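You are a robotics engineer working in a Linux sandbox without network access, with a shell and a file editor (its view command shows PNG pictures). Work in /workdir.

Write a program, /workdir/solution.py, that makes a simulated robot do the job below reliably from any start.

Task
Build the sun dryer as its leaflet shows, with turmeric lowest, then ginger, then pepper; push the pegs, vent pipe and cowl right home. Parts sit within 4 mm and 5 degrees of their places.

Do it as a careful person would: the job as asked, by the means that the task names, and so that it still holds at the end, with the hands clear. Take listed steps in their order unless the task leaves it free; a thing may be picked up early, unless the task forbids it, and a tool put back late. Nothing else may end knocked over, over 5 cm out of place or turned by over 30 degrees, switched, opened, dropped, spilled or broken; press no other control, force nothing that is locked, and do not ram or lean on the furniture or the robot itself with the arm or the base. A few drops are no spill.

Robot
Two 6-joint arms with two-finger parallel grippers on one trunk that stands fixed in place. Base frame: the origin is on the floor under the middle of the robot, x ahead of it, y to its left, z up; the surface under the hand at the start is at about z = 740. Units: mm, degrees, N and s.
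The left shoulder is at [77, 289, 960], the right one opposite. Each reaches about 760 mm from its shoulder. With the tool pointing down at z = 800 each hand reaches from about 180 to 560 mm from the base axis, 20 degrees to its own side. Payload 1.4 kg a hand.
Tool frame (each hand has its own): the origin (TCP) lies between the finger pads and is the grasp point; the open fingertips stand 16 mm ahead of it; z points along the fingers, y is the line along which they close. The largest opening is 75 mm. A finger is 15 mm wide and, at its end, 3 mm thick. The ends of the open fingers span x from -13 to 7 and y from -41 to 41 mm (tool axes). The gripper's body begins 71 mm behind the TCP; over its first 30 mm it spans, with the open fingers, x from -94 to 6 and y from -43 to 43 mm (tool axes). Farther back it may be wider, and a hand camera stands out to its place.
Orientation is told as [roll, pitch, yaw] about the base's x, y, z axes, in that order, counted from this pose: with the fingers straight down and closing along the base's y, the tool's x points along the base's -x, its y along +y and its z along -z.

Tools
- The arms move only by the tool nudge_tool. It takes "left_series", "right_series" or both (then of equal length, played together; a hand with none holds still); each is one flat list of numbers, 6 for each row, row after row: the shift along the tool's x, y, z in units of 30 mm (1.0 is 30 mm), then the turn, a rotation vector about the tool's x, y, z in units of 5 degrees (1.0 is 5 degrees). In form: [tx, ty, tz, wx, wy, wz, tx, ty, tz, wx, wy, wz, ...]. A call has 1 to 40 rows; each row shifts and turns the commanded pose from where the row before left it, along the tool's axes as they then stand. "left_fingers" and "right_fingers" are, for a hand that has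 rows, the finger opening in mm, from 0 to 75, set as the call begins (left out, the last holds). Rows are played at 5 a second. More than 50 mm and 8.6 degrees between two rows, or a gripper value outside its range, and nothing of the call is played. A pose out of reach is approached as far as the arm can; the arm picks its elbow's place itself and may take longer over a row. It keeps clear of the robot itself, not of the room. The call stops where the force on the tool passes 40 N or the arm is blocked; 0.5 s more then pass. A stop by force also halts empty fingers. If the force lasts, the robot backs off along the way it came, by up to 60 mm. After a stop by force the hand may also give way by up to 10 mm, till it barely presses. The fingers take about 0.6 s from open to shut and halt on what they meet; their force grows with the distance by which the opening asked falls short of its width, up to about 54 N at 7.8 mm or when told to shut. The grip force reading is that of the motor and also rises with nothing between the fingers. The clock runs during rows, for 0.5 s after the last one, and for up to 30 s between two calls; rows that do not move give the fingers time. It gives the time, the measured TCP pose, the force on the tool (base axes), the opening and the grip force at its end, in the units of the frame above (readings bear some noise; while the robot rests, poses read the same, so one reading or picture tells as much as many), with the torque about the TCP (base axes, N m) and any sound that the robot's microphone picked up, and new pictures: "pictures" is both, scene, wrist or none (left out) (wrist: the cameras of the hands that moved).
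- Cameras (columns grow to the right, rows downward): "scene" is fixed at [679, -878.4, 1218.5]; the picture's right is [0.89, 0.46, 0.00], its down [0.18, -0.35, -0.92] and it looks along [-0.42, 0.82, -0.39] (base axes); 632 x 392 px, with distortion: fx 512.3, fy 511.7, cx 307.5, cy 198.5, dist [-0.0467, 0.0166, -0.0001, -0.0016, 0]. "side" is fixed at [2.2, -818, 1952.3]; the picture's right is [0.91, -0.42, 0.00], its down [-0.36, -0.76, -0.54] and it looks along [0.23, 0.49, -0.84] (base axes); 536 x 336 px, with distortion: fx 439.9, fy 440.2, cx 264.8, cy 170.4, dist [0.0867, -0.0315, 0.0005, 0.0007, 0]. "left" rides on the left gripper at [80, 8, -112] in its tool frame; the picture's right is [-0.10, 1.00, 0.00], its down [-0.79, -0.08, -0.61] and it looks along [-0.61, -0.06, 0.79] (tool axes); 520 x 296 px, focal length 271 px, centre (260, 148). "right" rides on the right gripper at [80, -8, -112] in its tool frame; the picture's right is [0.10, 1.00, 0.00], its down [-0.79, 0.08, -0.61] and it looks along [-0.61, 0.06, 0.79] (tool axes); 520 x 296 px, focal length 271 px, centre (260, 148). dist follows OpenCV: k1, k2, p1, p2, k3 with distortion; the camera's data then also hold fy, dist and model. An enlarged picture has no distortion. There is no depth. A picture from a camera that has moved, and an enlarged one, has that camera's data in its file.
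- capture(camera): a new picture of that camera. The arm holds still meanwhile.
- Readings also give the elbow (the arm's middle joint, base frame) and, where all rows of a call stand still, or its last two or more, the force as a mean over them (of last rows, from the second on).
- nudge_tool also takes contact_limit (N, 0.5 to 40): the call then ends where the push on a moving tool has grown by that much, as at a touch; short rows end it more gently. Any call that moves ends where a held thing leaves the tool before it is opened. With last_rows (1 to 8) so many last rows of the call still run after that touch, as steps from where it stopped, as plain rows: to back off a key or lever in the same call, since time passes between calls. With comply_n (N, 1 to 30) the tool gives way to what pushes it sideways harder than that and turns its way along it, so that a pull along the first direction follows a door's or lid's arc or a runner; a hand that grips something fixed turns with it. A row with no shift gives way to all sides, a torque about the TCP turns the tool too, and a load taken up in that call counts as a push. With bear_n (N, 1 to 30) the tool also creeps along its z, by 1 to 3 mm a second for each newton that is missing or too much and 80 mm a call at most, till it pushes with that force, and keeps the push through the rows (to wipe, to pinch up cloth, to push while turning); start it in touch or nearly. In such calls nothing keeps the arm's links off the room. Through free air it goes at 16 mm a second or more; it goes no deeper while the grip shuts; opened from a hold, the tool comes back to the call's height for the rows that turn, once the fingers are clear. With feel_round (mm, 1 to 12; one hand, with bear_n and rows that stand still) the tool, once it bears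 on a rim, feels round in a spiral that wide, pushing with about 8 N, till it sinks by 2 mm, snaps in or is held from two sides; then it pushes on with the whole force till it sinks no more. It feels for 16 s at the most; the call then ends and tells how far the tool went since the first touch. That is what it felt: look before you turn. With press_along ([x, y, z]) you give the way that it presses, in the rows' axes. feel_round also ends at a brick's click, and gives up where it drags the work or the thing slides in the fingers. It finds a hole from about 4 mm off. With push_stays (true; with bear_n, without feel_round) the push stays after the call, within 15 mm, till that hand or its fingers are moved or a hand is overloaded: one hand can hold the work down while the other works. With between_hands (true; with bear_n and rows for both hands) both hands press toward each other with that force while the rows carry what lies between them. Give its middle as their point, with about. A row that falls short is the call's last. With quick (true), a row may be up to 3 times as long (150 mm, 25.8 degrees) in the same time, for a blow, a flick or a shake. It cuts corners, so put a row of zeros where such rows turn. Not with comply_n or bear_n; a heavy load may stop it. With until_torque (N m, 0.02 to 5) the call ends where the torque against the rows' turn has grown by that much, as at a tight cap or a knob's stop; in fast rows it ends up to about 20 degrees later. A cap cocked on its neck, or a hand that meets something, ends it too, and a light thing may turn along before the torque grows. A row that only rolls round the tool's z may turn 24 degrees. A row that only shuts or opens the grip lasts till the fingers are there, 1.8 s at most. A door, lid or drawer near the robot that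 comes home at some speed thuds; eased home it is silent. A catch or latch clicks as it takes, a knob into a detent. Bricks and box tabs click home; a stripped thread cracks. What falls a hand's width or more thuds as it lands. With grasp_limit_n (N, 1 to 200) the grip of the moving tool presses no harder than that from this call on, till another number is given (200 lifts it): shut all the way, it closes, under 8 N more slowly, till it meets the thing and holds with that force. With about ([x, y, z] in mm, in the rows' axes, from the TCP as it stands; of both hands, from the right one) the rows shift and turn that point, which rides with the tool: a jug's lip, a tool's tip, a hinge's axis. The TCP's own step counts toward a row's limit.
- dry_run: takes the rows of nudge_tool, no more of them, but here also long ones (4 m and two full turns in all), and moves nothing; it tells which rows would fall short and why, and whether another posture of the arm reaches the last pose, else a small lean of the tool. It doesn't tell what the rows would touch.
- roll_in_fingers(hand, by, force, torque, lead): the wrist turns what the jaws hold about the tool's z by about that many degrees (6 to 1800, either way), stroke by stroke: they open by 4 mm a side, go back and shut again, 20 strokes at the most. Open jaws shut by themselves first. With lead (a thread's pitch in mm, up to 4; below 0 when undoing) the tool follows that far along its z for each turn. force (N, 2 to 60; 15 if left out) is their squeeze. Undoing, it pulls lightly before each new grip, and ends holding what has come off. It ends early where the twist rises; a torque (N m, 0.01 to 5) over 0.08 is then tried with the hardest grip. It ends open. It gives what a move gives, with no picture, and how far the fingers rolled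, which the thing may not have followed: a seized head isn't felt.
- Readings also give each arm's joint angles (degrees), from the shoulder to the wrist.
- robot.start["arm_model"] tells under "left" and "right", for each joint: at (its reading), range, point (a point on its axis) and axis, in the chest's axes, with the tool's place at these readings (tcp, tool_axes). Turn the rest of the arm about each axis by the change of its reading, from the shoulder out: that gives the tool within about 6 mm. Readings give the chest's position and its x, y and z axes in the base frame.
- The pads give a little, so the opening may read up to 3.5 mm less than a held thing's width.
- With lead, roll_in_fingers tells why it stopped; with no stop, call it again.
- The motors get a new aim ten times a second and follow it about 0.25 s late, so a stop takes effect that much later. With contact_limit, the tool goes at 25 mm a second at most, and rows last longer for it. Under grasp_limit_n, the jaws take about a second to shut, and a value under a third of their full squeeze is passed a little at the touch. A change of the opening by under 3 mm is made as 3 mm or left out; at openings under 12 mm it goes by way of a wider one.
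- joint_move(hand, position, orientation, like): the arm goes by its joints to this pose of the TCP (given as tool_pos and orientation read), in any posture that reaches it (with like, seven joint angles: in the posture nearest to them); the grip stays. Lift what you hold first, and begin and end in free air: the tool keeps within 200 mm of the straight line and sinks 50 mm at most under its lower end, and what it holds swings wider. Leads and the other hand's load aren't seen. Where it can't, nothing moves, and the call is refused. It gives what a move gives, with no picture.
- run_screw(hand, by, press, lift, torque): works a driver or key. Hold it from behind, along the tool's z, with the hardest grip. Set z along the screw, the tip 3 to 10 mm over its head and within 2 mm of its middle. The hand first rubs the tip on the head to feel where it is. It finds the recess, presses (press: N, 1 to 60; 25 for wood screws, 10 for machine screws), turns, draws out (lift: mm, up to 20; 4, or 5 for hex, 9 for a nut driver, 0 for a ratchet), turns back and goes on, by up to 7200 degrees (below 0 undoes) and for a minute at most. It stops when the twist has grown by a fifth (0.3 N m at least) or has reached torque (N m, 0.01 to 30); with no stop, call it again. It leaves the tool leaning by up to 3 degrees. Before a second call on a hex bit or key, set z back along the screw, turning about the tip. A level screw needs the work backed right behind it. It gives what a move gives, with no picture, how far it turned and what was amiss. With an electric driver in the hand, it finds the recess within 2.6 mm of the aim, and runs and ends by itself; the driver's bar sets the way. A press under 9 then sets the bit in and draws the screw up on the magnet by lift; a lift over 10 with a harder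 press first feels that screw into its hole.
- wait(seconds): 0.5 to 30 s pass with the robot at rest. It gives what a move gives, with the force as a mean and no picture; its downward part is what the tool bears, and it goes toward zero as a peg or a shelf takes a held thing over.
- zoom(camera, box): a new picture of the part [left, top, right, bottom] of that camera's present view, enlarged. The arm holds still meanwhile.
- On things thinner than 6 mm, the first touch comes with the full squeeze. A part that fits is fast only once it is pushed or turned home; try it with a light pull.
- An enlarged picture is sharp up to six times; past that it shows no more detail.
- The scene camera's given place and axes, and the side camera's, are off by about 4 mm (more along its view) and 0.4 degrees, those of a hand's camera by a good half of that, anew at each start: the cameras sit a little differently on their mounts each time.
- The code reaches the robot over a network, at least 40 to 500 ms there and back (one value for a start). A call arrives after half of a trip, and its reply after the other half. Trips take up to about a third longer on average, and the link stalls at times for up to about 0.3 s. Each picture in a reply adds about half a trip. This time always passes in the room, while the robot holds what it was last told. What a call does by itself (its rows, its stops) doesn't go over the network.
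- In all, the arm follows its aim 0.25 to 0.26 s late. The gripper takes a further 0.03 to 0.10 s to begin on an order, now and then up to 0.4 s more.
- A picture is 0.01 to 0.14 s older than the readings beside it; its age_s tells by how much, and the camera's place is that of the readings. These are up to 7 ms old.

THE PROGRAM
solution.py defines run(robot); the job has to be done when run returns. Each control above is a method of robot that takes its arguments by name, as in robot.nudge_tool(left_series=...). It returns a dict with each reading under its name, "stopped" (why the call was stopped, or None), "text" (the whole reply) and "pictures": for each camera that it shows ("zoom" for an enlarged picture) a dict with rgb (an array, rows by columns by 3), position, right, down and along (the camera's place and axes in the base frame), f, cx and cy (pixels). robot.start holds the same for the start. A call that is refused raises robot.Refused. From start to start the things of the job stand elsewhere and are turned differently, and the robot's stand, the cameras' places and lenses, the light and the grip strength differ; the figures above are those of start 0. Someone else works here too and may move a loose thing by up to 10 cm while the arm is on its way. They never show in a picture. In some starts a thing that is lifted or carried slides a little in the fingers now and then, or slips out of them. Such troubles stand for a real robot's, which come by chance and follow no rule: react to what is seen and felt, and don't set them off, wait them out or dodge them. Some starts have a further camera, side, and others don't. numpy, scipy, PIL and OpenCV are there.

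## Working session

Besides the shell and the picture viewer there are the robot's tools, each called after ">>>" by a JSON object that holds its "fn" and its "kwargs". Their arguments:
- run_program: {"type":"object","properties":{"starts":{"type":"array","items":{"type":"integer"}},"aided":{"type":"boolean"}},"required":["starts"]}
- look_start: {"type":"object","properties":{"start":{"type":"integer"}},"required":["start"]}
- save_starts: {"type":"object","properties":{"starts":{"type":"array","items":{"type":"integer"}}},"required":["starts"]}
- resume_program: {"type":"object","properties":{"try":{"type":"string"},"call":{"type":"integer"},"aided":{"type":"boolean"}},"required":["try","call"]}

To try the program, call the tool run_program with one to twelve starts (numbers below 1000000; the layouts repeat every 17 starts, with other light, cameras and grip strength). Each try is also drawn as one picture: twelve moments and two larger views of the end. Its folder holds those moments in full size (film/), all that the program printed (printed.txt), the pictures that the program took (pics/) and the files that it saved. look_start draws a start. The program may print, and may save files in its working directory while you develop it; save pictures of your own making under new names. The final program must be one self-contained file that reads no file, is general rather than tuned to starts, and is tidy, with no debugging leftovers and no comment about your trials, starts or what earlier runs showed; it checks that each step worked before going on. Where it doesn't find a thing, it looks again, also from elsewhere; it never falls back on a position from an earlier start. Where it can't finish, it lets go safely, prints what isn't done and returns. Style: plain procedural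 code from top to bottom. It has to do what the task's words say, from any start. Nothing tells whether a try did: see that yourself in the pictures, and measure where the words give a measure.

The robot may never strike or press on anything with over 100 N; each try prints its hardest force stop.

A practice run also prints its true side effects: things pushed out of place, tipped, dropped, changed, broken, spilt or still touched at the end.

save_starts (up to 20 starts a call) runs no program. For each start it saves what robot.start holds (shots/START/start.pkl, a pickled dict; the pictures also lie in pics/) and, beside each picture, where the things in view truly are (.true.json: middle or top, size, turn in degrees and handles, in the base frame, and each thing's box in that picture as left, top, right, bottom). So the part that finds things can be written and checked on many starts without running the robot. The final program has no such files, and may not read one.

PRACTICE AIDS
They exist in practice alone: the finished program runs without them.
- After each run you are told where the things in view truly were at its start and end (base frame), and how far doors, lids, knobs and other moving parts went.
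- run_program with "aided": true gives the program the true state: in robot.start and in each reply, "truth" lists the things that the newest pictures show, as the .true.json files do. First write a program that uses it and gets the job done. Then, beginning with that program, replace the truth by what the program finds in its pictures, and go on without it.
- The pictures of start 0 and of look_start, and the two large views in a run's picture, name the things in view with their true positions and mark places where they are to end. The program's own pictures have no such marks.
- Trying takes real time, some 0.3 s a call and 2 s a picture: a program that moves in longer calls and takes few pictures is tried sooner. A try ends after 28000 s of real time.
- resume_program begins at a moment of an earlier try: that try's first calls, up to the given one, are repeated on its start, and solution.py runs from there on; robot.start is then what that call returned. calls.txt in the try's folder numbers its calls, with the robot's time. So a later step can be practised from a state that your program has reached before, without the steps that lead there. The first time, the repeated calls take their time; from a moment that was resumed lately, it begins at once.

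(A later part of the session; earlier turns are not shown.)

```bash
cd /workdir; cat src/20_models.py; cat src/10_frames.py
```

```text
# ---------------------------------------------------------------- solid models

COLOURS = {'table': (175, 175, 165), 'slate': (75, 74, 80), 'pine': (215, 172, 115), 'teak': (170, 105, 60),
           'black': (42, 42, 44), 'peg': (95, 48, 42), 'metal': (175, 175, 175), 'hole': (35, 28, 24),
           'spice': (105, 100, 90), 'robot': (50, 48, 46), 'paper': (205, 195, 180)}
MATERIALS = list(COLOURS)
MIRRORING = [MATERIALS.index('metal'), MATERIALS.index('table')]  # edges between these are faint and go either way
LOG_COLOURS = np.log(np.array(list(COLOURS.values()), float) + 20)


def box(x0, x1, y0, y1, z0, z1):
    return np.array([(x, y, z) for x in (x0, x1) for y in (y0, y1) for z in (z0, z1)], float)


def prism(outline, low, high, axis):
    return np.array([np.insert(np.array(p, float), axis, w) for w in (low, high) for p in outline])


def lathe(*profile):
    angles = np.arange(32) * np.pi / 16
    return np.array([(r * np.cos(a), r * np.sin(a), z) for r, z in profile for a in angles])


def mirrored(solids, axis):
    flip = np.where(np.arange(3) == axis, -1.0, 1.0)
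    return solids + [(material, corners * flip) for material, corners in solids]


def make_model(solids, boxes=(), kg=0.0, turns=1):
    """solids are convex (material, corners); boxes (limits, then the radius of upright edges) serve collision checks.

    turns is the model's symmetry about z: 1, 2, or 0 for a round thing."""
    planes, owner, edges, corners = [], [], [], []
    for index, (_, points) in enumerate(solids):
        hull = ConvexHull(points)
        face = (np.abs(hull.equations[:, None] - hull.equations).max(2) < 1e-5).argmax(1)
        for triangle, own, neighbours in zip(hull.simplices + len(corners), face, face[hull.neighbors]):
            edges += [np.delete(triangle, k) for k in range(3) if own < neighbours[k]]
        planes += list(hull.equations[np.unique(face)])
        owner += [index] * len(np.unique(face))
        corners += list(points)
    corners = np.array(corners)
    middle = (corners.min(0) + corners.max(0)) / 2
    boxes = np.array([(*limits, 0)[:7] for limits in boxes], float)
    return dict(solids=solids, planes=np.array(planes), owner=np.array(owner), edges=np.array(edges), corners=corners,
                first=np.searchsorted(owner, np.arange(len(solids))), middle=middle, kg=kg, turns=turns,
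                materials=np.array([MATERIALS.index(material) for material, _ in solids]),
                radius=np.linalg.norm(corners - middle, axis=1).max(), boxes=boxes)


def base_model():
    end = ('pine', prism([(70.6, 20), (79, 20), (79, 40), (73, 40), (70.6, 36)], 72, 88.5, 0))
    slot = [('pine', prism([(88.5, 20), (98, 20), (98, 40), (90.9, 40), (88.5, 36)], -79, 79, 1)),
            ('pine', prism([(62, 20), (71.5, 20), (71.5, 36), (69.1, 40), (62, 40)], -48, 48, 1))] + mirrored([end], 1)
    return make_model([('slate', box(-119.5, 119.5, -84.5, 84.5, 0, 19.6))] + mirrored(slot, 0),
                      [(-120, 120, -85, 85, 0, 20), (62, 98, -79, 79, 20, 40), (-98, -62, -79, 79, 20, 40)], 2.0, 2)


def side_model():
    """The board lies about x = 0, with its runners toward +x."""
    solids = [('teak', box(-8, 1, -70, 70, 0, 125)), ('teak', box(1, 8, -54.2, 54.2, 0, 125)),
              ('teak', np.vstack([box(-8, 8, -18, 18, 125, 155.5), box(-5, 5, -15, 15, 159, 160)])),
              ('hole', box(-8.05, 8.05, -4, 4, 140, 148))] + mirrored([('teak', box(1, 8, 61.8, 70, 0, 125))], 1)
    for z in RUNNERS:
        solids.append(('pine', prism([(-52, z - 5), (52, z - 5), (52, z - 3), (46, z), (-46, z), (-52, z - 3)], 8, 18, 0)))
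    return make_model(solids, [(-8, 8, -70, 70, 0, 125), (-8, 8, -18, 18, 125, 160)]
                      + [(8, 18, -52, 52, z - 5, z) for z in RUNNERS], 0.21)


def panel_model(glazed):
    edge = [(75, 0), (78, 4), (78, 120), (75, 124)]
    if glazed:
        solids = mirrored([('pine', prism(edge + [(66, 124), (66, 0)], -3, 3, 1))], 0)
        solids += [('pine', box(-66, 66, -3, 3, 0, 12)), ('pine', box(-66, 66, -3, 3, 112, 124))]
    else:
        solids = [('black', prism(edge + [(-x, z) for x, z in edge], -3, 3, 1))]
    return make_model(solids, [(-78, 78, -3, 3, 0, 124)], 0.08, 2)


def tray_model():
    end = ('pine', prism([(62.5, -49), (67.5, -49), (70.5, -42), (70.5, 42), (67.5, 49), (62.5, 49)], 0, 18, 2))
    solids = mirrored([end], 0) + mirrored([('pine', box(-62.5, 62.5, 42.4, 49, 0, 18))], 1)
    boxes = [(-70.5, 70.5, -49, 49, 0, 6), (-70.5, 70.5, -49, -42.4, 0, 18), (-70.5, 70.5, 42.4, 49, 0, 18),
             (-70.5, -62.5, -49, 49, 0, 18), (62.5, 70.5, -49, 49, 0, 18)]
    return make_model(solids + [('spice', box(-62.5, 62.5, -42.4, 42.4, 0, 3))], boxes, 0.06, 2)


def roof_model():
    end = [('teak', box(88.8, 115, -62, 62, 0, 12)), ('teak', box(62, 71.2, -62, 62, 0, 12))]
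    end += mirrored([('teak', box(71.2, 88.8, 18.8, 62, 0, 12))], 1)
    solids = mirrored(end, 0) + mirrored([('teak', box(-115, 115, 62, 80, 0, 12))], 1)
    solids += [('teak', box(-22, 22, -62, 62, 0, 12)), ('metal', lathe((19, 12), (19, 28))),
               ('hole', lathe((14, 27), (14, 28.05)))]
    return make_model(solids, [(-115, 115, -80, 80, 0, 12), (-19, 19, -19, 19, 12, 28, 19)], 0.28, 2)


def peg_model():
    """The axis is x, with the tip toward +x and the underside of the head at x = 0."""
    shaft = np.vstack([box(-0.2, 22.1, -3.35, 3.35, -3.35, 3.35), box(29.1, 29.2, -1.8, 1.8, -1.8, 1.8)])
    return make_model([('peg', box(-17.8, -0.2, -6.8, 6.8, -6.8, 6.8)), ('peg', shaft)],
                      [(-18, 0, -7, 7, -7, 7), (0, 29, -3.5, 3.5, -3.5, 3.5)], 0.005)


def pipe_model():
    """The axis is z, with the narrow end at z = 0."""
    solids = [('black', lathe((14.6, 13.9), (14.6, 53.2), (13.9, 54))), ('black', lathe((10.4, 0), (12, 3.6), (12, 13.9))),
              ('hole', lathe((8.9, -0.05), (8.9, 1))), ('hole', lathe((11.5, 53), (11.5, 54.05)))]
    return make_model(solids, [(-14.6, 14.6, -14.6, 14.6, 0, 54, 14.6)], 0.02, 0)


def cowl_model():
    solids = [('metal', lathe((24, 13), (24, 21), (1.6, 29.1))), ('metal', lathe((18.4, 0), (18.4, 10.2))),
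              ('hole', lathe((15, 10), (15, 13)))]
    return make_model(solids, [(-24, 24, -24, 24, 13, 23, 24), (-18.5, 18.5, -18.5, 18.5, 0, 29, 18.5)], 0.03, 0)


def holder_model():
    solids = [('pine', box(-110, 110, -70, 70, 0, 12))]
    for x, gap in ((-85, 9), (-25, 9), (35, 4), (85, 4)):
        solids += [('pine', box(x + gap, x + gap + 8, -60, 60, 12, 32)), ('pine', box(x - gap - 8, x - gap, -60, 60, 12, 32))]
    return make_model(solids, [(-110, 110, -70, 70, 0, 32)])


def leaflet_model():
    """x runs up the sheet and z out of its face. Of the print, only the dryer's view from above is drawn."""
    solids = [('paper', box(4, 301, -210, 210, -3, 0)), ('teak', box(16, 85, -169, -73, 0, 0.05))]
    solids += [('paper', box(24, 76, y - 16, y, 0, 0.1)) for y in (-96, -130)]
    return make_model(solids, [(0, 304, -212, 212, -120, 0)])


def hand_model(gap):
    g = gap / 2
    blade = np.array([(x, g + y, z) for z, front, thick in ((16, -5, 3), (-37, -45, 20), (-59, -45, 27))
                      for x in (front, 7) for y in (0, thick)], float)
    heel = prism([(-45, -37), (-93, -54), (-93, -59), (-45, -59)], g, g + 27, 1)
    return make_model(mirrored([('robot', blade), ('robot', heel)], 1) + [('robot', box(-96, 8, -50 - g / 2, 50 + g / 2, -90, -59))])


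RUNNERS = (30, 62, 94)
SHELF = shift(160, 0, 859)  # the front edge of the robot's own shelf, on which its arms stand
MODELS = {'base': base_model(), 'side': side_model(), 'back': panel_model(False), 'pane': panel_model(True),
          'tray': tray_model(), 'roof': roof_model(), 'peg': peg_model(), 'pipe': pipe_model(), 'cowl': cowl_model(),
          'holder': holder_model(), 'leaflet': leaflet_model(),
          'shelf': make_model([('robot', box(-245, 0, -433, 433, -65, 0))], [(-245, 1.5, -435, 435, -66, 1)])}
TRAYS = ('turmeric', 'ginger', 'pepper')
KIND = {'base': 'base', 'holder': 'holder', 'leaflet': 'leaflet', 'side 1': 'side', 'side 2': 'side', 'back': 'back',
        'pane': 'pane', 'turmeric': 'tray', 'ginger': 'tray', 'pepper': 'tray', 'roof': 'roof', 'peg 1': 'peg',
        'peg 2': 'peg', 'pipe': 'pipe', 'cowl': 'cowl', 'rack': 'rack', 'shelf': 'shelf'}
IN_HOLDER = {'side 1': shift(-85, 0, 12), 'side 2': shift(-25, 0, 12) @ turn('z', 180),
             'back': shift(35, 0, 12) @ turn('z', 90), 'pane': shift(85, 0, 12) @ turn('z', 90)}
MODELS['rack'] = make_model(MODELS['holder']['solids'] + [
    (material, apply(T, corners)) for name, T in IN_HOLDER.items() for material, corners in MODELS[KIND[name]]['solids']])
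# How each thing can rest on the bench, the usual way first.
REST_POSES = {kind: [np.eye(4)] for kind in MODELS}
REST_POSES.update(peg=[shift(-5.5, 0, 7)], leaflet=[turn('y', -62)],
                  pipe=[shift(27, 0, 14.6) @ turn('y', -90), np.eye(4), shift(z=54) @ turn('y', 180)])


def model_of(name):
    return MODELS[KIND[name]]


def lookalikes(name, T):
    """A pose and, for things whose ends or faces are hard to tell apart from afar, the same turned round."""
    turned = {'pipe': shift(z=54) @ turn('x', 180), 'peg': shift(11) @ turn('z', 180), 'side': turn('z', 180)}
    return [T, T @ turned[KIND[name]]] if KIND[name] in turned else [T]
"""Builds the sun dryer: sides, back panel, three trays, front pane, roof, pegs, vent pipe and cowl.

Every part has a solid model whose edges are fitted to the pictures. One Kalman filter holds the poses of the
parts together with the errors of the arms and cameras, so each look also calibrates the robot. For each step the
program searches for a grasp that is reachable and clear both where the part lies and where it goes, carries it
there, looks again, puts it in by feel and checks the result.

Units are mm and degrees. Poses are 4 x 4 matrices; small errors are twists (shift in mm, turn in radians).
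"""
import itertools

import cv2
import numpy as np
from scipy.sparse.csgraph import dijkstra
from scipy.spatial import ConvexHull
from scipy.spatial.transform import Rotation

cv2.setNumThreads(1)

HANDS = ('left', 'right')
OTHER = {'left': 'right', 'right': 'left'}
SIDE = {'left': 1.0, 'right': -1.0}
TABLE = 740.0
RNG = np.random.default_rng(0)
W = {}  # all that is known about the robot and the bench


# ---------------------------------------------------------------- frames

def shift(x=0.0, y=0.0, z=0.0):
    T = np.zeros(np.broadcast(x, y, z).shape + (4, 4)) + np.eye(4)
    T[..., 0, 3], T[..., 1, 3], T[..., 2, 3] = x, y, z
    return T


def turn(axis, degrees):
    i, j = {'x': (1, 2), 'y': (2, 0), 'z': (0, 1)}[axis]
    a = np.radians(degrees)
    T = np.zeros(np.shape(a) + (4, 4)) + np.eye(4)
    T[..., i, i] = T[..., j, j] = np.cos(a)
    T[..., j, i] = np.sin(a)
    T[..., i, j] = -np.sin(a)
    return T


def inv(T):
    out = np.zeros(T.shape) + np.eye(4)
    out[..., :3, :3] = np.swapaxes(T[..., :3, :3], -1, -2)
    out[..., :3, 3:] = -out[..., :3, :3] @ T[..., :3, 3:]
    return out


def apply(T, points):
    """Points (N, 3) carried by one pose or by a stack of poses."""
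    return np.atleast_2d(points) @ np.swapaxes(T[..., :3, :3], -1, -2) + T[..., None, :3, 3]


def from_twist(x):
    x = np.asarray(x, float)
    T = shift(x[..., 0], x[..., 1], x[..., 2])
    T[..., :3, :3] = Rotation.from_rotvec(x[..., 3:]).as_matrix()
    return T


def to_twist(T):
    return np.concatenate([T[..., :3, 3], Rotation.from_matrix(T[..., :3, :3]).as_rotvec()], -1)


def adjoint(T):
    A = np.zeros((6, 6))
    A[:3, :3] = A[3:, 3:] = T[:3, :3]
    A[:3, 3:] = np.cross(T[:3, 3], T[:3, :3].T).T
    return A


def spread(mm, degrees):
    """Covariance of a twist from its standard deviations."""
    return np.diag(np.r_[np.broadcast_to(mm, 3), np.radians(np.broadcast_to(degrees, 3))] ** 2)


def apart(A, B):
    """Distance and angle between two poses."""
    x = to_twist(inv(A) @ B)
    return np.linalg.norm(x[..., :3], axis=-1), np.degrees(np.linalg.norm(x[..., 3:], axis=-1))


def heading(T):
    return np.degrees(np.arctan2(T[..., 1, 0], T[..., 0, 0]))


def between(A, B, count):
    """Poses on the straight way from A (left out) to B."""
    return A @ from_twist(np.linspace(0, 1, count + 1)[1:, None] * to_twist(inv(A) @ B))


DOWN = turn('y', 180)  # the tool with its fingers straight down


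# ---------------------------------------------------------------- arms

JOINT_MIN = np.array([-100.0, -70.0, 24.0, -88.0, 8.0, -118.0])
JOINT_MAX = np.array([125.0, 110.0, 170.0, 88.0, 172.0, 118.0])
UPPER_ARM, FOREARM, ELBOW_RISE, WRIST = 264.0, 245.0, 60.0, 74.0
TOOL_REACH, TOOL_OFFSET, SHOULDER = 166.3, 44.0, 20.0
LINK_MASSES = ((1, 1.5, (0, 0, 140)), (2, 1.0, (120, 0, 55)), (3, 0.45, (60, 0, 30)))
HAND_MASSES = ((4, 0.4, (-44, 0, -150)), (5, 0.7, (-40, 0, -85)))


def nominal_mount(hand):
    return shift(60, 300 * SIDE[hand], 960)


def link_frames(hand, q, mount):
    """Frames of the turret, upper arm, forearm, two wrist links and the tool."""
    s = SIDE[hand]
    turret = mount @ turn('z', -s * q[..., 0])
    upper = turret @ shift(SHOULDER) @ turn('y', q[..., 1])
    fore = upper @ shift(z=UPPER_ARM) @ turn('y', q[..., 2] - 90)
    pitch = fore @ shift(FOREARM, 0, ELBOW_RISE) @ turn('y', q[..., 3])
    swing = pitch @ shift(WRIST) @ turn('z', s * (q[..., 4] - 90))
    tool = swing @ turn('x', -s * q[..., 5]) @ shift(TOOL_REACH, 0, -TOOL_OFFSET) @ turn('y', 90)
    return turret, upper, fore, pitch, swing, tool


def solve_joints(hand, T, mount):
    """Joint angles for tool poses; nan where a pose is out of reach."""
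    s = SIDE[hand]
    T = inv(mount) @ T
    wrist = T[..., :3, 3] - TOOL_OFFSET * T[..., :3, 0] - TOOL_REACH * T[..., :3, 2]
    azimuth = np.degrees(np.arctan2(wrist[..., 1], wrist[..., 0]))
    R = turn('z', -azimuth) @ T
    swing = np.degrees(np.arcsin(np.clip(R[..., 1, 2], -1, 1)))
    pitch = np.degrees(np.arctan2(-R[..., 2, 2], R[..., 0, 2]))
    rest = turn('z', -swing) @ turn('y', -pitch) @ R
    roll = np.degrees(np.arctan2(rest[..., 2, 1], rest[..., 1, 1]))
    out = np.hypot(wrist[..., 0], wrist[..., 1]) - SHOULDER - WRIST * np.cos(np.radians(pitch))
    up = wrist[..., 2] + WRIST * np.sin(np.radians(pitch))
    fore = np.hypot(FOREARM, ELBOW_RISE)
    cosine = (out ** 2 + up ** 2 - UPPER_ARM ** 2 - fore ** 2) / (2 * UPPER_ARM * fore)
    bend = np.where(np.abs(cosine) <= 1, np.arccos(np.clip(cosine, -1, 1)), np.nan)
    lean = np.degrees(np.arctan2(out, up) - np.arctan2(fore * np.sin(bend), UPPER_ARM + fore * np.cos(bend)))
    elbow = np.degrees(bend + np.arctan2(ELBOW_RISE, FOREARM))
    return np.stack([-s * azimuth, lean, elbow, (pitch - lean - elbow + 270) % 360 - 180, 90 + s * swing, -s * roll], -1)


def joint_axes(hand, frames):
    """A point on each joint's axis, and the axis."""
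    s = SIDE[hand]
    turret, upper, fore, pitch, swing, tool = frames
    points = np.array([T[:3, 3] for T in (turret, upper, fore, pitch, swing, swing)])
    return points, np.array([-s * turret[:3, 2], upper[:3, 1], fore[:3, 1], pitch[:3, 1], s * swing[:3, 2], -s * tool[:3, 2]])


def gravity_torques(hand, q, load):
    """Torque of the weights about each joint (N m); load is the held mass and its place in the tool."""
    frames = link_frames(hand, q, np.eye(4))
    points, axes = joint_axes(hand, frames)
    masses = [(k, kg, apply(frames[k], at)[0]) for k, kg, at in LINK_MASSES]
    masses += [(k, kg, apply(frames[5], at)[0]) for k, kg, at in HAND_MASSES + ((5, *load),)]
    torques = np.zeros(6)
    for k, kg, at in masses:
        arm = at - points
        torques[:k + 1] += ((arm[:, 0] * axes[:, 1] - arm[:, 1] * axes[:, 0]) * kg * 9.81e-3)[:k + 1]
    return torques
```

```bash
cd /workdir; for r in 002_start1 003_start0 004_start1 005_start0; do echo $r; ls runs/$r runs/$r/pics | tr '\n' ' ' | cut -c1-900; echo; done; cat src/60_plan.py
```

```text
002_start1
runs/002_start1: pics  runs/002_start1/pics: 000_left.json 000_left.png 000_right.json 000_right.png 000_scene.json 000_scene.png 000_side.json 000_side.png 

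003_start0
runs/003_start0: calls.txt film film.png pics printed.txt solution.py  runs/003_start0/pics: 000_left.json 000_left.png 000_right.json 000_right.png 000_scene.json 000_scene.png 000_side.json 000_side.png 001_zoom.json 001_zoom.png 002_zoom.json 002_zoom.png 003_zoom.json 003_zoom.png 004_zoom.json 004_zoom.png 005_zoom.json 005_zoom.png 006_zoom.json 006_zoom.png 008_left.json 008_left.png 009_zoom.json 009_zoom.png 011_left.json 011_left.png 013_zoom.json 013_zoom.png 014_zoom.json 014_zoom.png 

004_start1
runs/004_start1: calls.txt film film.png pics printed.txt solution.py  runs/004_start1/pics: 000_left.json 000_left.png 000_right.json 000_right.png 000_scene.json 000_scene.png 000_side.json 000_side.png 001_zoom.json 001_zoom.png 002_zoom.json 002_zoom.png 003_zoom.json 003_zoom.png 004_zoom.json 004_zoom.png 005_zoom.json 005_zoom.png 006_zoom.json 006_zoom.png 007_zoom.json 007_zoom.png 008_zoom.json 008_zoom.png 009_zoom.json 009_zoom.png 010_zoom.json 010_zoom.png 011_zoom.json 011_zoom.png 012_zoom.json 012_zoom.png 

005_start0
runs/005_start0: calls.txt film film.png geo0.pkl pics printed.txt solution.py  runs/005_start0/pics: 000_left.json 000_left.png 000_right.json 000_right.png 000_scene.json 000_scene.png 000_side.json 000_side.png 004_left.json 004_left.png 005_zoom.json 005_zoom.png 009_left.json 009_left.png 010_zoom.json 010_zoom.png 013_left.json 013_left.png 014_zoom.json 014_zoom.png 018_left.json 018_left.png 019_zoom.json 019_zoom.png 023_left.json 023_left.png 024_zoom.json 024_zoom.png 027_left.json 027_left.png 028_zoom.json 028_zoom.png 032_left.json 032_left.png 033_zoom.json 033_zoom.png 036_left.json 036_left.png 037_zoom.json 037_zoom.png 041_left.json 041_left.png 042_zoom.json 042_zoom.png 045_left.json 045_left.png 046_zoom.json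 046_zoom.png 050_left.json 050_left.png 051_zoom.json 051_zoom.png 055_right.json 055_right.png 056_zoom.json 056_zoom.png 060_right.json 060_right.png 061_zoo

# ---------------------------------------------------------------- clearance

ROOM = [(-200, 1000, -1500, 1500, 0, TABLE, 0), (850, 1000, -1500, 1500, 0, 2000, 0)]  # the bench and the wall
ARM_BALLS = ((0, [(0, 0, -70, 50), (10, 0, -10, 55)]),
             (1, [(0, 0, z, 38) for z in (60, 110, 160, 210)] + [(0, 0, 264, 52)]),
             (2, [(x, 0, 60, 38) for x in (30, 75, 120, 165, 205)] + [(245, 0, 60, 46)]),
             (3, [(35, 0, 40, 40), (74, 0, 40, 44)]),
             (5, [(-44, 0, -170, 38), (-44, 0, -135, 34), (-44, 0, -105, 36), (-76, 0, -100, 20), (86, 0, -122, 27)]
              + [(x, 0, -123, 15) for x in (-5, 13, 31, 49, 67)]))
PARK = np.array([-35.0, -10, 85, 70, 90, 0])
TRAVEL_ROOM = 16.0
JOINT_WEIGHTS = np.array([1, 1, 1, 0.6, 0.5, 0.35])


def arm_balls(hand, q):
    """Centres and radii of the balls that stand for an arm, down to its gripper's body."""
    frames = link_frames(hand, q, pose('mount ' + hand))
    centres = [apply(frames[link], np.array(balls)[:, :3]) for link, balls in ARM_BALLS]
    return np.concatenate(centres, -2), np.array([ball[3] for _, balls in ARM_BALLS for ball in balls], float)


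def gripper_balls(gap):
    """Balls (x, y, z, radius) that stand for the fingers and their guide, in the tool's frame."""
    balls = [(-60, 13, -52, 13), (-83, 13, -60, 12)]
    for z in (14.5, 10, 4, -3, -11, -20, -31, -47):
        front, radius = np.interp(z, (-37, 16), (-45, -5)), np.interp(z, (-59, -37, 16), (27, 20, 3)) / 2
        balls += [(x, radius, z, radius) for x in np.linspace(front + radius, 7 - radius, 3)]
    balls = np.array(balls) + (0, gap / 2, 0, 0)
    guide = [(x, y, -76, 19) for x in (-80, -56, -32, -8) for y in (12, 34 + gap / 4)]
    balls = np.vstack([balls, guide])
    return np.vstack([balls, balls * (1, -1, 1, 1)])


def load_balls(name, T):
    """Small balls over the outline of a thing that has the pose T."""
    points = []
    for limits in model_of(name)['boxes']:
        low, high, inset = limits[0:6:2] + 3, limits[1:6:2] - 3, 0.2 * limits[6] * np.array([1, 1, 0])
        points += itertools.product(*[np.linspace(a, b, int(np.ceil(max(b - a - 5, 0) / 26)) + 1)
                                      for a, b in zip(low + inset, high - inset)])
    return np.column_stack([apply(T, points), np.full(len(points), 3.0)])


def thing_boxes(name, T):
    return [(T, limits, 0.0) for limits in model_of(name)['boxes']]


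def obstacles(hand, leave_out=(), other_arm=True):
    """What a hand must keep clear of, as (frame, limits, padding)."""
    found = [(np.eye(4), np.array(limits, float), 0.0) for limits in ROOM + W['unseen']]
    for name in W['things']:
        if name not in leave_out:
            found += thing_boxes(name, pose(name))
    other = OTHER[hand]
    q = true_joints(other) if other_arm else PARK
    centres, radii = arm_balls(other, q)
    found += [(shift(*centre), np.zeros(7), radius + 15) for centre, radius in zip(centres, radii)]
    tool = link_frames(other, q, pose('mount ' + other))[5]
    return found + [(tool, np.array([-90, 5, -55, 55, -90, 10, 0.0]), 15.0)]


def gaps_to(centres, radii, boxes):
    """For each set of balls (N, K, 3), the least distance to the boxes, up to 40 mm."""
    least = np.full(len(centres), 40.0)
    if not len(centres):
        return least
    centres = centres.astype(np.float32)
    low, high = centres.min(0) - radii[:, None] - 40, centres.max(0) + radii[:, None] + 40
    for T, limits, padding in boxes:
        half = (limits[1:6:2] - limits[0:6:2]) / 2
        middle, extent = apply(T, limits[0:6:2] + half)[0], np.abs(T[:3, :3]) @ half + padding
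        near = ((low < middle + extent) & (high > middle - extent)).all(1)
        if near.any():
            beyond = np.abs((centres[:, near] - middle.astype(np.float32)) @ T[:3, :3].astype(np.float32))
            beyond = np.maximum(beyond - (half - limits[6] * np.array([1, 1, 0])).astype(np.float32), 0)
            across = np.maximum(np.hypot(beyond[..., 0], beyond[..., 1]) - limits[6], 0)
            least = np.minimum(least, (np.hypot(across, beyond[..., 2]) - radii[near]).min(1) - padding)
    return least


def joints_for(hand, T):
    return solve_joints(hand, T, pose('mount ' + hand))


def tool_at(hand, q):
    return link_frames(hand, q, pose('mount ' + hand))[5]


def joint_room(hand, q):
    """Degrees to the nearest joint limit; negative out of reach."""
    both = np.stack([q, q - W['x'][W['arms'][hand]][:6]])
    return np.nan_to_num(np.minimum(both - JOINT_MIN, JOINT_MAX - both).min(-1).min(0), nan=-99)


def clearance(hand, q, balls, boxes, least_room=0):
    """Least distance (mm) of an arm, with the given balls on its tool, from the boxes and from itself; -99 out of reach."""
    result = np.full(len(q), -99.0)
    reached = np.flatnonzero(joint_room(hand, q) > least_room)
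    for part in np.array_split(reached, len(reached) // 400 + 1):
        arm, radii = arm_balls(hand, q[part])
        centres = np.concatenate([arm, apply(tool_at(hand, q[part]), balls[:, :3])], 1)
        radii = np.r_[radii + 3, balls[:, 3]]
        outer = np.r_[19, np.arange(25, len(radii), 5)]
        own = np.linalg.norm(centres[:, outer, None] - arm[:, None, :12], axis=-1) - radii[outer, None] - radii[:12]
        result[part] = np.minimum(gaps_to(centres[:, 2:], radii[2:], boxes), own.min((1, 2), initial=40))
    return result


# ---------------------------------------------------------------- paths

def leg_is_free(hand, a, b, ends, balls, boxes, upright, narrow):
    """Whether the straight way in joint space is clear; within narrow (mm) of the path's ends, their own room will do."""
    q = np.linspace(a, b, int(np.linalg.norm((b - a) * JOINT_WEIGHTS) / 1.2) + 3)
    tool = tool_at(hand, q)
    tilts = np.zeros(1) if upright is None else np.degrees(np.arccos(np.clip(tool[:, 2, :3] @ upright, -1, 1)))
    if tilts.max() > max(9, tilts[0] + 1, tilts[-1] + 1):
        return False
    need = np.min([room - 0.7 + 0.12 * np.maximum(np.linalg.norm(tool[:, :3, 3] - at, axis=1) - narrow, 0) for at, room in ends], 0)
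    most = min(TRAVEL_ROOM, 4 + 0.06 * np.linalg.norm(ends[0][0] - ends[1][0]))
    return (clearance(hand, q, balls, boxes, -20) > np.minimum(need, most)).all()


def sample_stops(hand, start, goal, upright, count, wide):
    """Joint angles for possible stops on the way: above and behind both ends, and scattered between them."""
    ends = tool_at(hand, np.array([start, goal]))
    raised = (shift(z=np.array([15, 30, 50, 75, 100, 130, 160.0]))[:, None] @ ends).reshape(-1, 4, 4)
    backed = (ends @ shift(z=-np.array([20, 40, 70.0]))[:, None]).reshape(-1, 4, 4)
    T = tool_at(hand, start + (goal - start) * np.clip(RNG.uniform(-0.4, 1.4, (count, 1)), 0, 1))
    size = wide * RNG.uniform(0.2, 1, (count, 1))
    if upright is None:
        lean = RNG.normal(0, 0.3, (count, 3)) * size
    else:
        lean = np.cross(T[:, :3, :3] @ upright, (0, 0, 1))
    T[:, :3, :3] = (turn('z', RNG.normal(0, 25, count) * size[:, 0])[:, :3, :3] @ Rotation.from_rotvec(lean).as_matrix()
                    @ T[:, :3, :3])
    T[:, :3, 3] += np.column_stack([RNG.normal(0, 70, (count, 2)), RNG.uniform(-20, 220, count)]) * size
    return joints_for(hand, np.concatenate([raised, backed, T]))


def wriggle_out(hand, q, room, balls, boxes):
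    """Joint angles of small steps from a tight spot into the open, each toward more room or upward."""
    stops = [q]
    for _ in range(30):
        moves = np.clip(RNG.normal(0, (4, 4, 6, 2), (120, 4)), -8, 8)
        T = tool_at(hand, stops[-1])
        tries = joints_for(hand, shift(*(T[:3, 3] + moves[:, :3]).T) @ turn('z', moves[:, 3]) @ shift(*-T[:3, 3]) @ T)
        rooms = clearance(hand, tries, balls, boxes)
        best = (rooms + 0.25 * moves[:, 2]).argmax()
        if rooms[best] < room - 1:
            break
        stops.append(tries[best])
        if rooms[best] > TRAVEL_ROOM + 6:
            return stops
    return [q]


def way_out(hand, q, room, balls, boxes):
    """Joint angles of the stops on a short way from a tight spot into the open; a straight one if there is one."""
    T, distances = tool_at(hand, q), np.arange(6, 170, 6.0)
    directions = np.vstack([(0, 0, 1), -T[:3, 2], turn('z', np.arange(0, 360, 45.0))[:, :3, :3] @ (0.9, 0, 0.43)])
    stops = joints_for(hand, shift(*(distances[:, None, None] * directions).T) @ T)
    rooms = clearance(hand, stops.reshape(-1, 6), balls, boxes).reshape(len(directions), -1)
    works = (np.minimum.accumulate(rooms, 1) > room - 1) & (rooms > TRAVEL_ROOM + 6)
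    costs = np.where(works, np.outer([1, 1.2] + [2] * 8, distances), np.inf)
    direction, count = np.unravel_index(costs.argmin(), costs.shape)
    return [q, *stops[direction, count::-6][::-1]] if works.any() else wriggle_out(hand, q, room, balls, boxes)


def search_way(hand, start, goal, balls, boxes, upright):
    """Joint angles of the stops of a clear way through sampled poses, or None."""
    rooms = clearance(hand, np.array([start, goal]), balls, boxes, -20)
    ends = list(zip(tool_at(hand, np.array([start, goal]))[:, :3, 3], rooms))
    if leg_is_free(hand, start, goal, ends, balls, boxes, upright, 0):
        return [start, goal]
    for count, wide, narrow in ((120, 1.0, 0), (300, 1.0, 40), (400, 1.6, 90)):
        stops = sample_stops(hand, start, goal, upright, count, wide)
        room = clearance(hand, stops, balls, boxes)
        keep = (room > TRAVEL_ROOM + 6) | ((np.arange(len(stops)) < 20) & (room > rooms.min() - 1))
        stops = np.vstack([start, goal, stops[keep & (joint_room(hand, stops) > 1)][:130]])
        lengths = np.linalg.norm((stops[:, None] - stops) * JOINT_WEIGHTS, axis=2) ** 2 / 25 + 8
        free, failures = set(), np.zeros(len(stops))
        for _ in range(120):
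            total, before = dijkstra(lengths + 4 * (failures[:, None] + failures), indices=1, return_predecessors=True)
            if np.isinf(total[0]):
                break
            route = [0]
            while route[-1] != 1:
                route.append(before[route[-1]])
            for a, b in zip(route, route[1:]):
                if (a, b) not in free and not leg_is_free(hand, stops[a], stops[b], ends, balls, boxes, upright, narrow):
                    lengths[a, b] = lengths[b, a] = np.inf
                    failures[[a, b]] += 1
                    break
                free.add((a, b))
                lengths[a, b] = lengths[b, a] = min(lengths[a, b], 8)
            else:
                return list(stops[route])
    return None


def find_path(hand, start, goal, balls, boxes, upright=None):
    """Joint angles of the stops of a clear way, or None. upright is a tool direction that has to stay up."""
    rooms = clearance(hand, np.array([start, goal]), balls, boxes, -20)
    if joint_room(hand, goal) < -1 or rooms[1] < -3:
        return None
    ends = list(zip(tool_at(hand, np.array([start, goal]))[:, :3, 3], rooms))
    if leg_is_free(hand, start, goal, ends, balls, boxes, upright, 80 * (np.linalg.norm(ends[0][0] - ends[1][0]) < 80)):
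        return [start, goal]
    first, last = [way_out(hand, q, room, balls, boxes) if room < TRAVEL_ROOM + 3 else [q] for q, room in zip((start, goal), rooms)]
    middle = search_way(hand, first[-1], last[-1], balls, boxes, upright)
    if middle is None:
        return None
    stops, path = first[1:] + middle[1:-1] + last[::-1], [start]
    while stops:
        skip = next((k for k in range(len(stops) - 1, 0, -1) if leg_is_free(hand, path[-1], stops[k], ends, balls, boxes, upright, 0)), 0)
        path, stops = path + [stops[skip]], stops[skip + 1:]
    return path


# ---------------------------------------------------------------- grasps

def grasp_table(points, across, tilts, width, play, bite=10):
    """Tool poses on a thing: the fingers close along its axis `across`, lean about it and reach `bite` past a point.

    Each point comes with a cost; play is the room beside each open finger."""
    poses, costs = [], []
    for (x, y, z, cost), tilt, flip in itertools.product(points, tilts, (0, 180)):
        poses.append(shift(x, y, z) @ turn('z', 90 * (across == 'x')) @ turn('y', tilt) @ turn('z', flip) @ DOWN
                     @ shift(z=bite - 16))
        costs.append(cost + abs(tilt) / 30)
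    return dict(poses=np.array(poses), costs=np.array(costs), widths=np.full(len(poses), width),
                openings=np.full(len(poses), width + 2 * play))


def join_grasps(*tables):
    return {key: np.concatenate([table[key] for table in tables]) for key in tables[0]}


SPINS = turn('z', np.arange(0, 360, 15.0))
PANEL_GRASPS = grasp_table([(x, 0, 124 - depth, abs(x) / 10 + cost) for x in (-54, -36, -18, 0, 18, 36, 54)
                            for depth, cost in ((26, 0), (16, 1.5), (8, 3), (4, 5), (0, 8))], 'y', range(-84, 85, 6), 6, 4)
GRASPS = {
    'side': join_grasps(
        grasp_table([(0, y, z, abs(y) / 8 + (z - 122) / 6) for y in (-8, 0, 8) for z in (122, 134, 146)]
                    + [(0, -40, 113, 8), (0, 40, 113, 8)], 'x', range(-90, 91, 5), 16, 7),
        grasp_table([(0, 0, 140, 8), (0, 0, 146, 10), (-3.5, 0, 142, 16), (3.5, 0, 142, 16)], 'y', range(-80, 81, 5), 36, 7, 6)),
    'back': PANEL_GRASPS, 'pane': PANEL_GRASPS,
    'tray': grasp_table([(x, -45.7, z, abs(x) / 15 + (z - 12) / 2) for x in range(-48, 49, 12) for z in (12, 14)],
                        'y', range(-48, 49, 6), 6.6, 4, 4),
    'roof': grasp_table([(0, 0, z, z - 20) for z in (20, 22, 24)], 'y', range(0, 46, 5), 38, 7, 6),
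    'peg': join_grasps(
        grasp_table([(x, 0, z, z + (-10 - x) / 3) for x in (-10, -13) for z in (0, 1.5, 3)], 'y', range(-60, 61, 5), 14, 6, 4.5),
        grasp_table([(x, 0, 0, 14 + x / 3) for x in (10, 15, 20)], 'y', range(-60, 61, 5), 7, 5, 4.5),
        *[grasp_table([(-9, 0, 0, 12)], 'x', (-tilt, tilt), 18, 3.5, -1 - 4.95 * np.cos(np.radians(tilt - 45)))
          for tilt in range(20, 71, 5)]),  # by the head's two ends, with the fingertips just short of the shaft
    'pipe': grasp_table([(0, 0, z, abs(z - 40) / 4) for z in (24, 34, 40, 45)], 'y', range(0, 181, 5), 29.2, 7, 7),
    'cowl': grasp_table([(0, 0, 17, 0)], 'y', range(0, 66, 5), 48, 7, 8)}
GRASPS['roof'] = join_grasps(*[dict(GRASPS['roof'], poses=spin @ GRASPS['roof']['poses']) for spin in SPINS[:12]])
# The turns that leave a thing as it was.
ALIKE = {'side': SPINS[:1], 'holder': SPINS[:1], 'peg': turn('x', np.arange(0, 360, 90.0)), 'pipe': SPINS, 'cowl': SPINS,
         **dict.fromkeys(('base', 'back', 'pane', 'tray', 'roof'), SPINS[::12])}
```

```bash
cd /workdir; python3 - <<'E'
from PIL import Image
import glob
fs=sorted(glob.glob('runs/003_start0/pics/*zoom.png'))+sorted(glob.glob('runs/004_start1/pics/*zoom.png'))
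ims=[Image.open(f) for f in fs]
print([(f[5:8]+f[-13:-9],i.size) for f,i in zip(fs,ims)])
W=320;H=200
m=Image.new('RGB',(W*5,H*((len(ims)+4)//5)))
for k,i in enumerate(ims):
    j=i.copy();j.thumbnail((W,H));m.paste(j,(k%5*W,k//5*H))
m.save('/tmp/m.png')
E
```

```text
[('003/001', (632, 389)), ('003/002', (536, 332)), ('003/003', (632, 389)), ('003/004', (520, 296)), ('003/005', (520, 296)), ('003/006', (520, 296)), ('003/009', (520, 296)), ('003/013', (520, 296)), ('003/014', (520, 296)), ('004/001', (632, 389)), ('004/002', (632, 389)), ('004/003', (632, 389)), ('004/004', (632, 389)), ('004/005', (632, 389)), ('004/006', (632, 389)), ('004/007', (632, 389)), ('004/008', (632, 389)), ('004/009', (632, 389)), ('004/010', (632, 389)), ('004/011', (632, 389)), ('004/012', (632, 389))]
```

View /tmp/m.png

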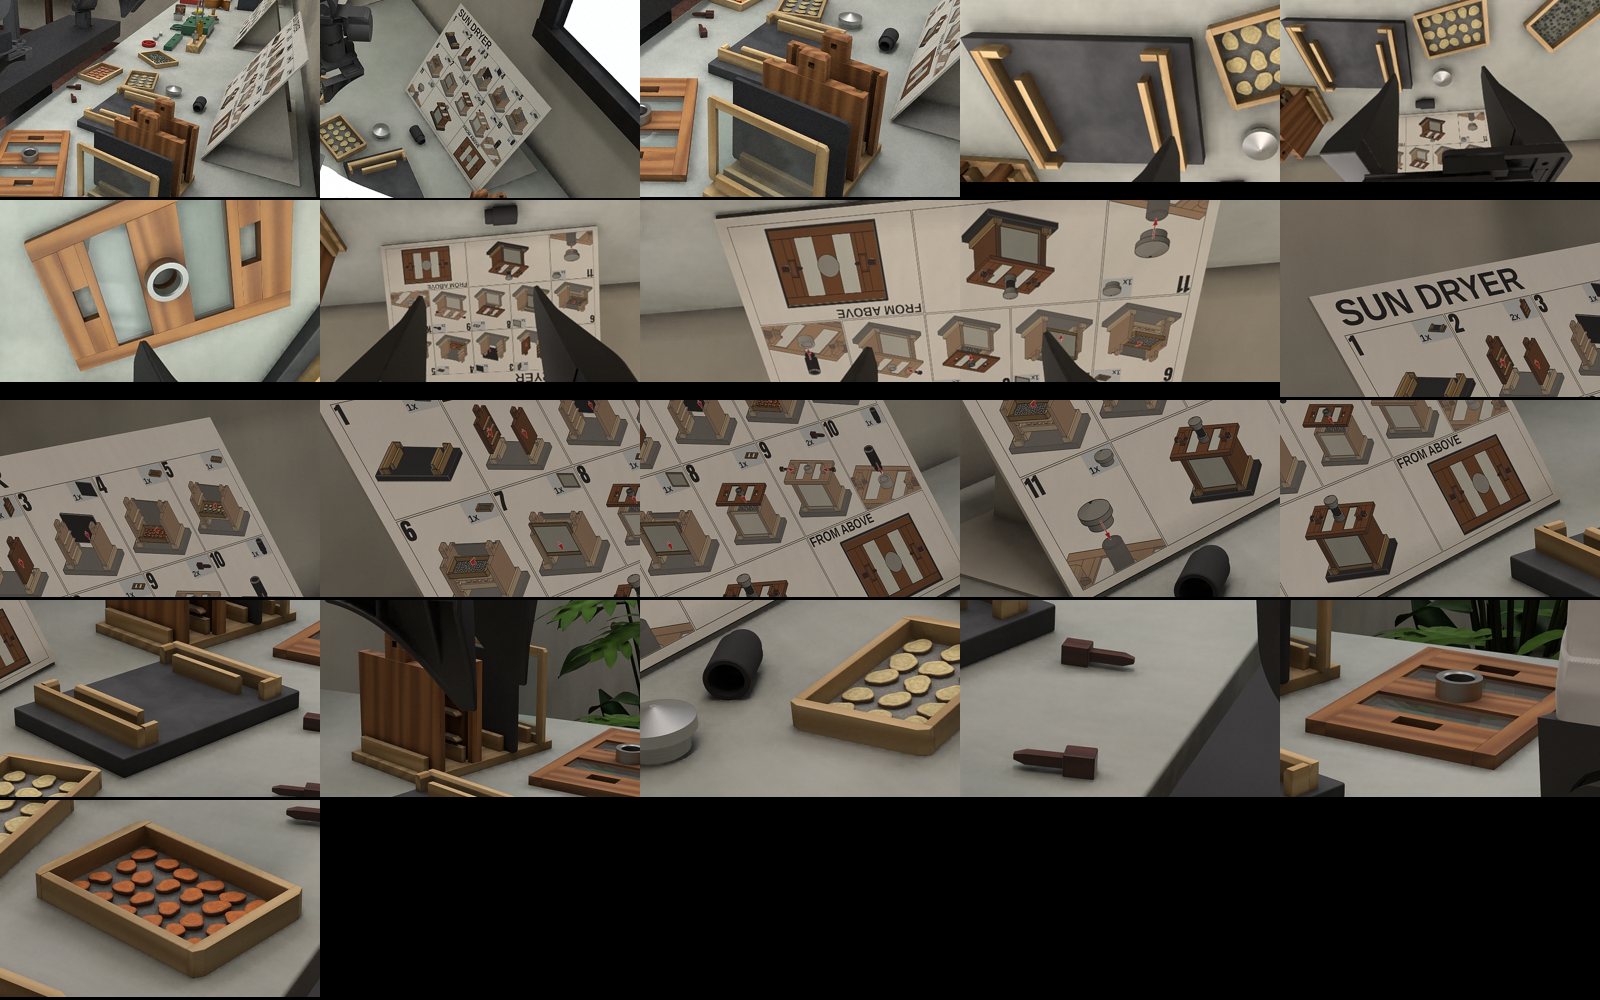

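```bash
cd /workdir; python3 - <<'E'
from PIL import Image
a=Image.open('runs/003_start0/pics/013_zoom.png').crop((180,20,420,190)).resize((720,510),Image.LANCZOS)
b=Image.open('runs/004_start1/pics/005_zoom.png').crop((270,90,430,240)).resize((544,510),Image.LANCZOS)
m=Image.new('RGB',(1264,510));m.paste(a,(0,0));m.paste(b,(720,0));m.save('/tmp/m.png')
E
```

```text
(no output)
```

View /tmp/m.png

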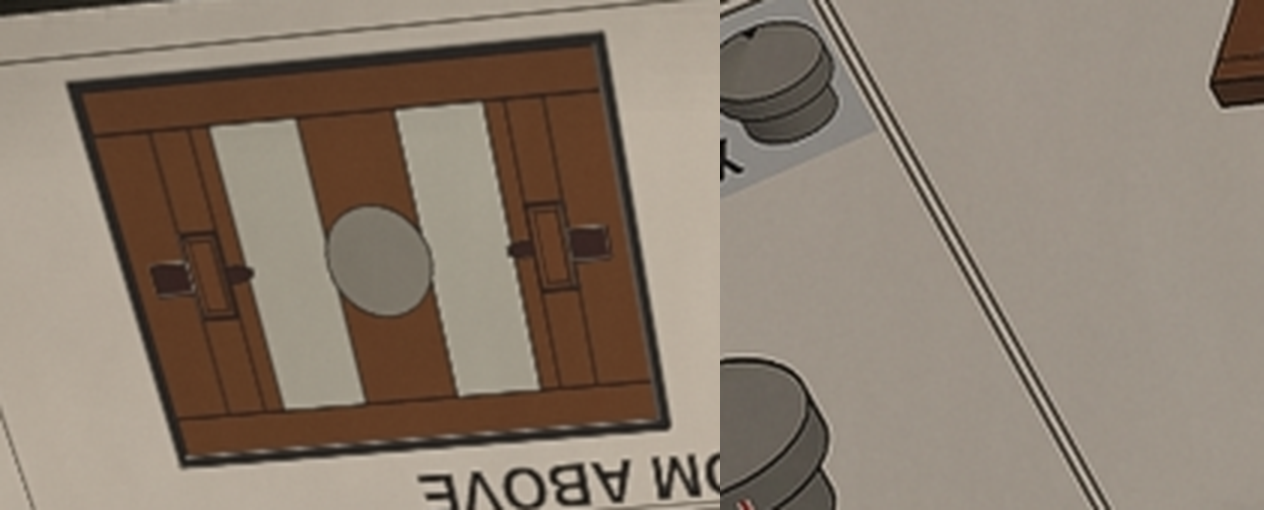

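```bash
cd /workdir; ls -d runs/02[6-9]* runs/03[0-5]*; for r in runs/031* runs/032*; do echo "== $r"; awk '/^from PIL import Image as _I/{f=1} f' $r/solution.py | tail -n +23 | cut -c1-240 | head -40; cut -c1-200 $r/printed.txt | head -24; done
```

```text
runs/026_start22
runs/027_start22
runs/028_start22
runs/029_start22
runs/030_start22
runs/031_start22
runs/032_start22
runs/033_start19
runs/033_start20
runs/033_start21
runs/033_start24
runs/033_start27
runs/033_start31
runs/034_start24
runs/035_start102
runs/035_start103
runs/035_start107
runs/035_start108
runs/035_start110
runs/035_start111
runs/035_start112
runs/035_start115
== runs/031_start22
    P=shift(-19.2-lead[:,0],-lead[:,1]*.7,-lead[:,2]*.7)@P
    for hand in hands:
        boxes=obstacles(hand,[name],False)
        q=[joints_for(hand,S@shift(x)@P) for x in(-12,0,6)]
        room=np.min([joint_room(hand,x) for x in q],0);gap=np.min([clearance(hand,x,gripper_balls(0),boxes) for x in q[:2]],0)
        c=np.where((room>3)&(gap>1),np.degrees(np.arccos(P[:,0,2]))/10+20/np.maximum(room,1),1e9);k=c.argmin()
        best.append((c[k],hand,P[k],room[k],gap[k],tilt[k],yaw[k],roll[k]))
    b=min(best,key=lambda b:b[0]);print('poke',b[:2],np.round(b[3:]));return b[1],b[2],S
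def run(robot):
    W['robot']=robot=dev_start(robot)
    restore('/workdir/runs/025_start22/ck_0452_pinchpeg1.pkl');take_readings(robot.start)
    name='peg 1';pts=outline(name);hand='right';pass_through('right',RISE)
    site=site_of(name);site['loaded']=site['loaded'][1:]
    g=usable_grasps(hand,name,site,GRASPS['peg'],obstacles(hand,[name]));print(len(g['costs']),g['costs'][:3],tw(g['poses'][0]))
    G=pose(name)@g['poses'][0]
    go(hand,joints_for(hand,shift(z=30)@G));set_fingers(hand,26);look_at([hand],outline(name),dryer());G=pose(name)@g['poses'][0]
    settle(hand,shift(z=18)@G,1.2);glide(hand,G,4);settle(hand,G,1,(0,0,0));set_fingers(hand,0);print(W['state'][hand]['gap'],tr('peg','side'))
    S=pose(name);pts=apply(S,box(-40,40,-35,35,-20,20));shot(hand,pts,'a0')
    ramp(hand,S[:3,3],-S[:3,0],[2,4,6,8,10],'peg','side',each=lambda f:shot(hand,pts,f'a{f}'))
26 [9.62 9.77 9.93] [-16.6    0.    12.42   0.   145.01   0.  ]
12.8 ('side', [524.0, -76.0, 840.0], 0) ('side', [374.0, -70.0, 840.0], 0) (' peg', [365.0, -70.0, 904.0], 0) (' peg', [283.0, -477.0, 747.0], 0)
f 2 F [-0.7, -1.6, 0.8] moved [-1.44  0.02 -0.32 -0.22  0.41  0.14] snaps 0 ('side', [524.0, -76.0, 840.0], 0) ('side', [373.0, -70.0, 840.0], 0) (' peg', [364.0, -70.0, 904.0], 0) (' peg', [283.0, -4
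f 4 F [1.3, 1.8, 2.6] moved [-3.39  0.72 -0.7   0.05  0.82  0.53] snaps 0 ('side', [523.0, -76.0, 840.0], 0) ('side', [373.0, -70.0, 840.0], 1) (' peg', [363.0, -70.0, 904.0], 1) (' peg', [283.0, -477
f 6 F [0.9, -0.1, 3.8] moved [-5.5   0.24 -1.1   0.    1.42  0.61] snaps 0 ('side', [522.0, -76.0, 840.0], 1) ('side', [372.0, -70.0, 840.0], 1) (' peg', [362.0, -70.0, 904.0], 1) (' peg', [283.0, -47
f 8 F [1.1, -1.4, 4.9] moved [-8.92  0.1  -1.2  -0.04  2.34  1.07] snaps 0 ('side', [522.0, -76.0, 840.0], 1) ('side', [371.0, -70.0, 840.0], 2) (' peg', [360.0, -70.0, 904.0], 2) (' peg', [283.0, -47
f 10 F [3.8, 2.5, 8.8] moved [-10.78  -0.33  -1.69   0.14   2.54   1.21] snaps 0 ('side', [521.0, -76.0, 840.0], 2) ('side', [371.0, -70.0, 840.0], 2) (' peg', [358.0, -70.0, 904.0], 2) (' peg', [283.
== runs/032_start22
    P=shift(-19.2-lead[:,0],-lead[:,1]*.7,-lead[:,2]*.7)@P
    for hand in hands:
        boxes=obstacles(hand,[name],False)
        q=[joints_for(hand,S@shift(x)@P) for x in(-12,0,6)]
        room=np.min([joint_room(hand,x) for x in q],0);gap=np.min([clearance(hand,x,gripper_balls(0),boxes) for x in q[:2]],0)
        c=np.where((room>3)&(gap>1),np.degrees(np.arccos(P[:,0,2]))/10+20/np.maximum(room,1),1e9);k=c.argmin()
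        best.append((c[k],hand,P[k],room[k],gap[k],tilt[k],yaw[k],roll[k]))
    b=min(best,key=lambda b:b[0]);print('poke',b[:2],np.round(b[3:]));return b[1],b[2],S
def run(robot):
    W['robot']=robot=dev_start(robot)
    restore('/workdir/runs/025_start22/ck_0452_pinchpeg1.pkl');take_readings(robot.start)
    name='peg 1';pts=outline(name);hand='right';pass_through('right',RISE)
    site=site_of(name);site['loaded']=site['loaded'][1:]
    g=usable_grasps(hand,name,site,GRASPS['peg'],obstacles(hand,[name]));print(len(g['costs']),g['costs'][:3],tw(g['poses'][0]))
    G=pose(name)@g['poses'][0]
    go(hand,joints_for(hand,shift(z=30)@G));set_fingers(hand,26);look_at([hand],outline(name),dryer());G=pose(name)@g['poses'][0]
    settle(hand,shift(z=18)@G,1.2);glide(hand,G,4);settle(hand,G,1,(0,0,0));set_fingers(hand,0);print(W['state'][hand]['gap'],tr('peg','side'))
    S=pose(name);pts=apply(S,box(-40,40,-35,35,-20,20));shot(hand,pts,'a0')
    T0=pose(hand)
    for d in(4,8,12,16,20):
        glide(hand,shift(*(-d*S[:3,0]))@T0,2);print(d,DEV['reply'][hand+'_ft_force'],(pose(hand)-T0)[:3,3],tr('peg','side'));shot('scene',pts,f'a{d}')
26 [9.62 9.77 9.93] [-16.6    0.    12.42   0.   145.01   0.  ]
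12.8 ('side', [524.0, -76.0, 840.0], 0) ('side', [374.0, -70.0, 840.0], 0) (' peg', [365.0, -70.0, 904.0], 0) (' peg', [283.0, -477.0, 747.0], 0)
4 [-1.9, -3.3, -3.0] [-3.65 -0.22  0.71] ('side', [522.0, -76.0, 840.0], 1) ('side', [372.0, -70.0, 840.0], 1) (' peg', [362.0, -70.0, 905.0], 0) (' peg', [283.0, -477.0, 747.0], 0)
8 [2.7, 2.4, 0.0] [-7.    0.51  1.06] ('side', [524.0, -76.0, 840.0], 0) ('side', [373.0, -70.0, 840.0], 0) (' peg', [359.0, -69.0, 905.0], 0) (' peg', [283.0, -477.0, 747.0], 0)
12 [-1.0, -2.2, 0.3] [-12.76   0.11   0.1 ] ('side', [524.0, -76.0, 840.0], 0) ('side', [373.0, -70.0, 840.0], 0) (' peg', [353.0, -70.0, 904.0], 0) (' peg', [283.0, -477.0, 747.0], 0)
16 [2.1, 2.8, 0.4] [-15.09   0.17   0.36] ('side', [524.0, -76.0, 840.0], 0) ('side', [373.0, -70.0, 840.0], 0) (' peg', [351.0, -70.0, 904.0], 0) (' peg', [283.0, -477.0, 747.0], 0)
20 [2.8, 2.0, 0.5] [-19.67   0.49   0.22] ('side', [524.0, -76.0, 840.0], 0) ('side', [373.0, -70.0, 840.0], 0) (' peg', [346.0, -70.0, 904.0], 0) (' peg', [283.0, -477.0, 747.0], 0)
```

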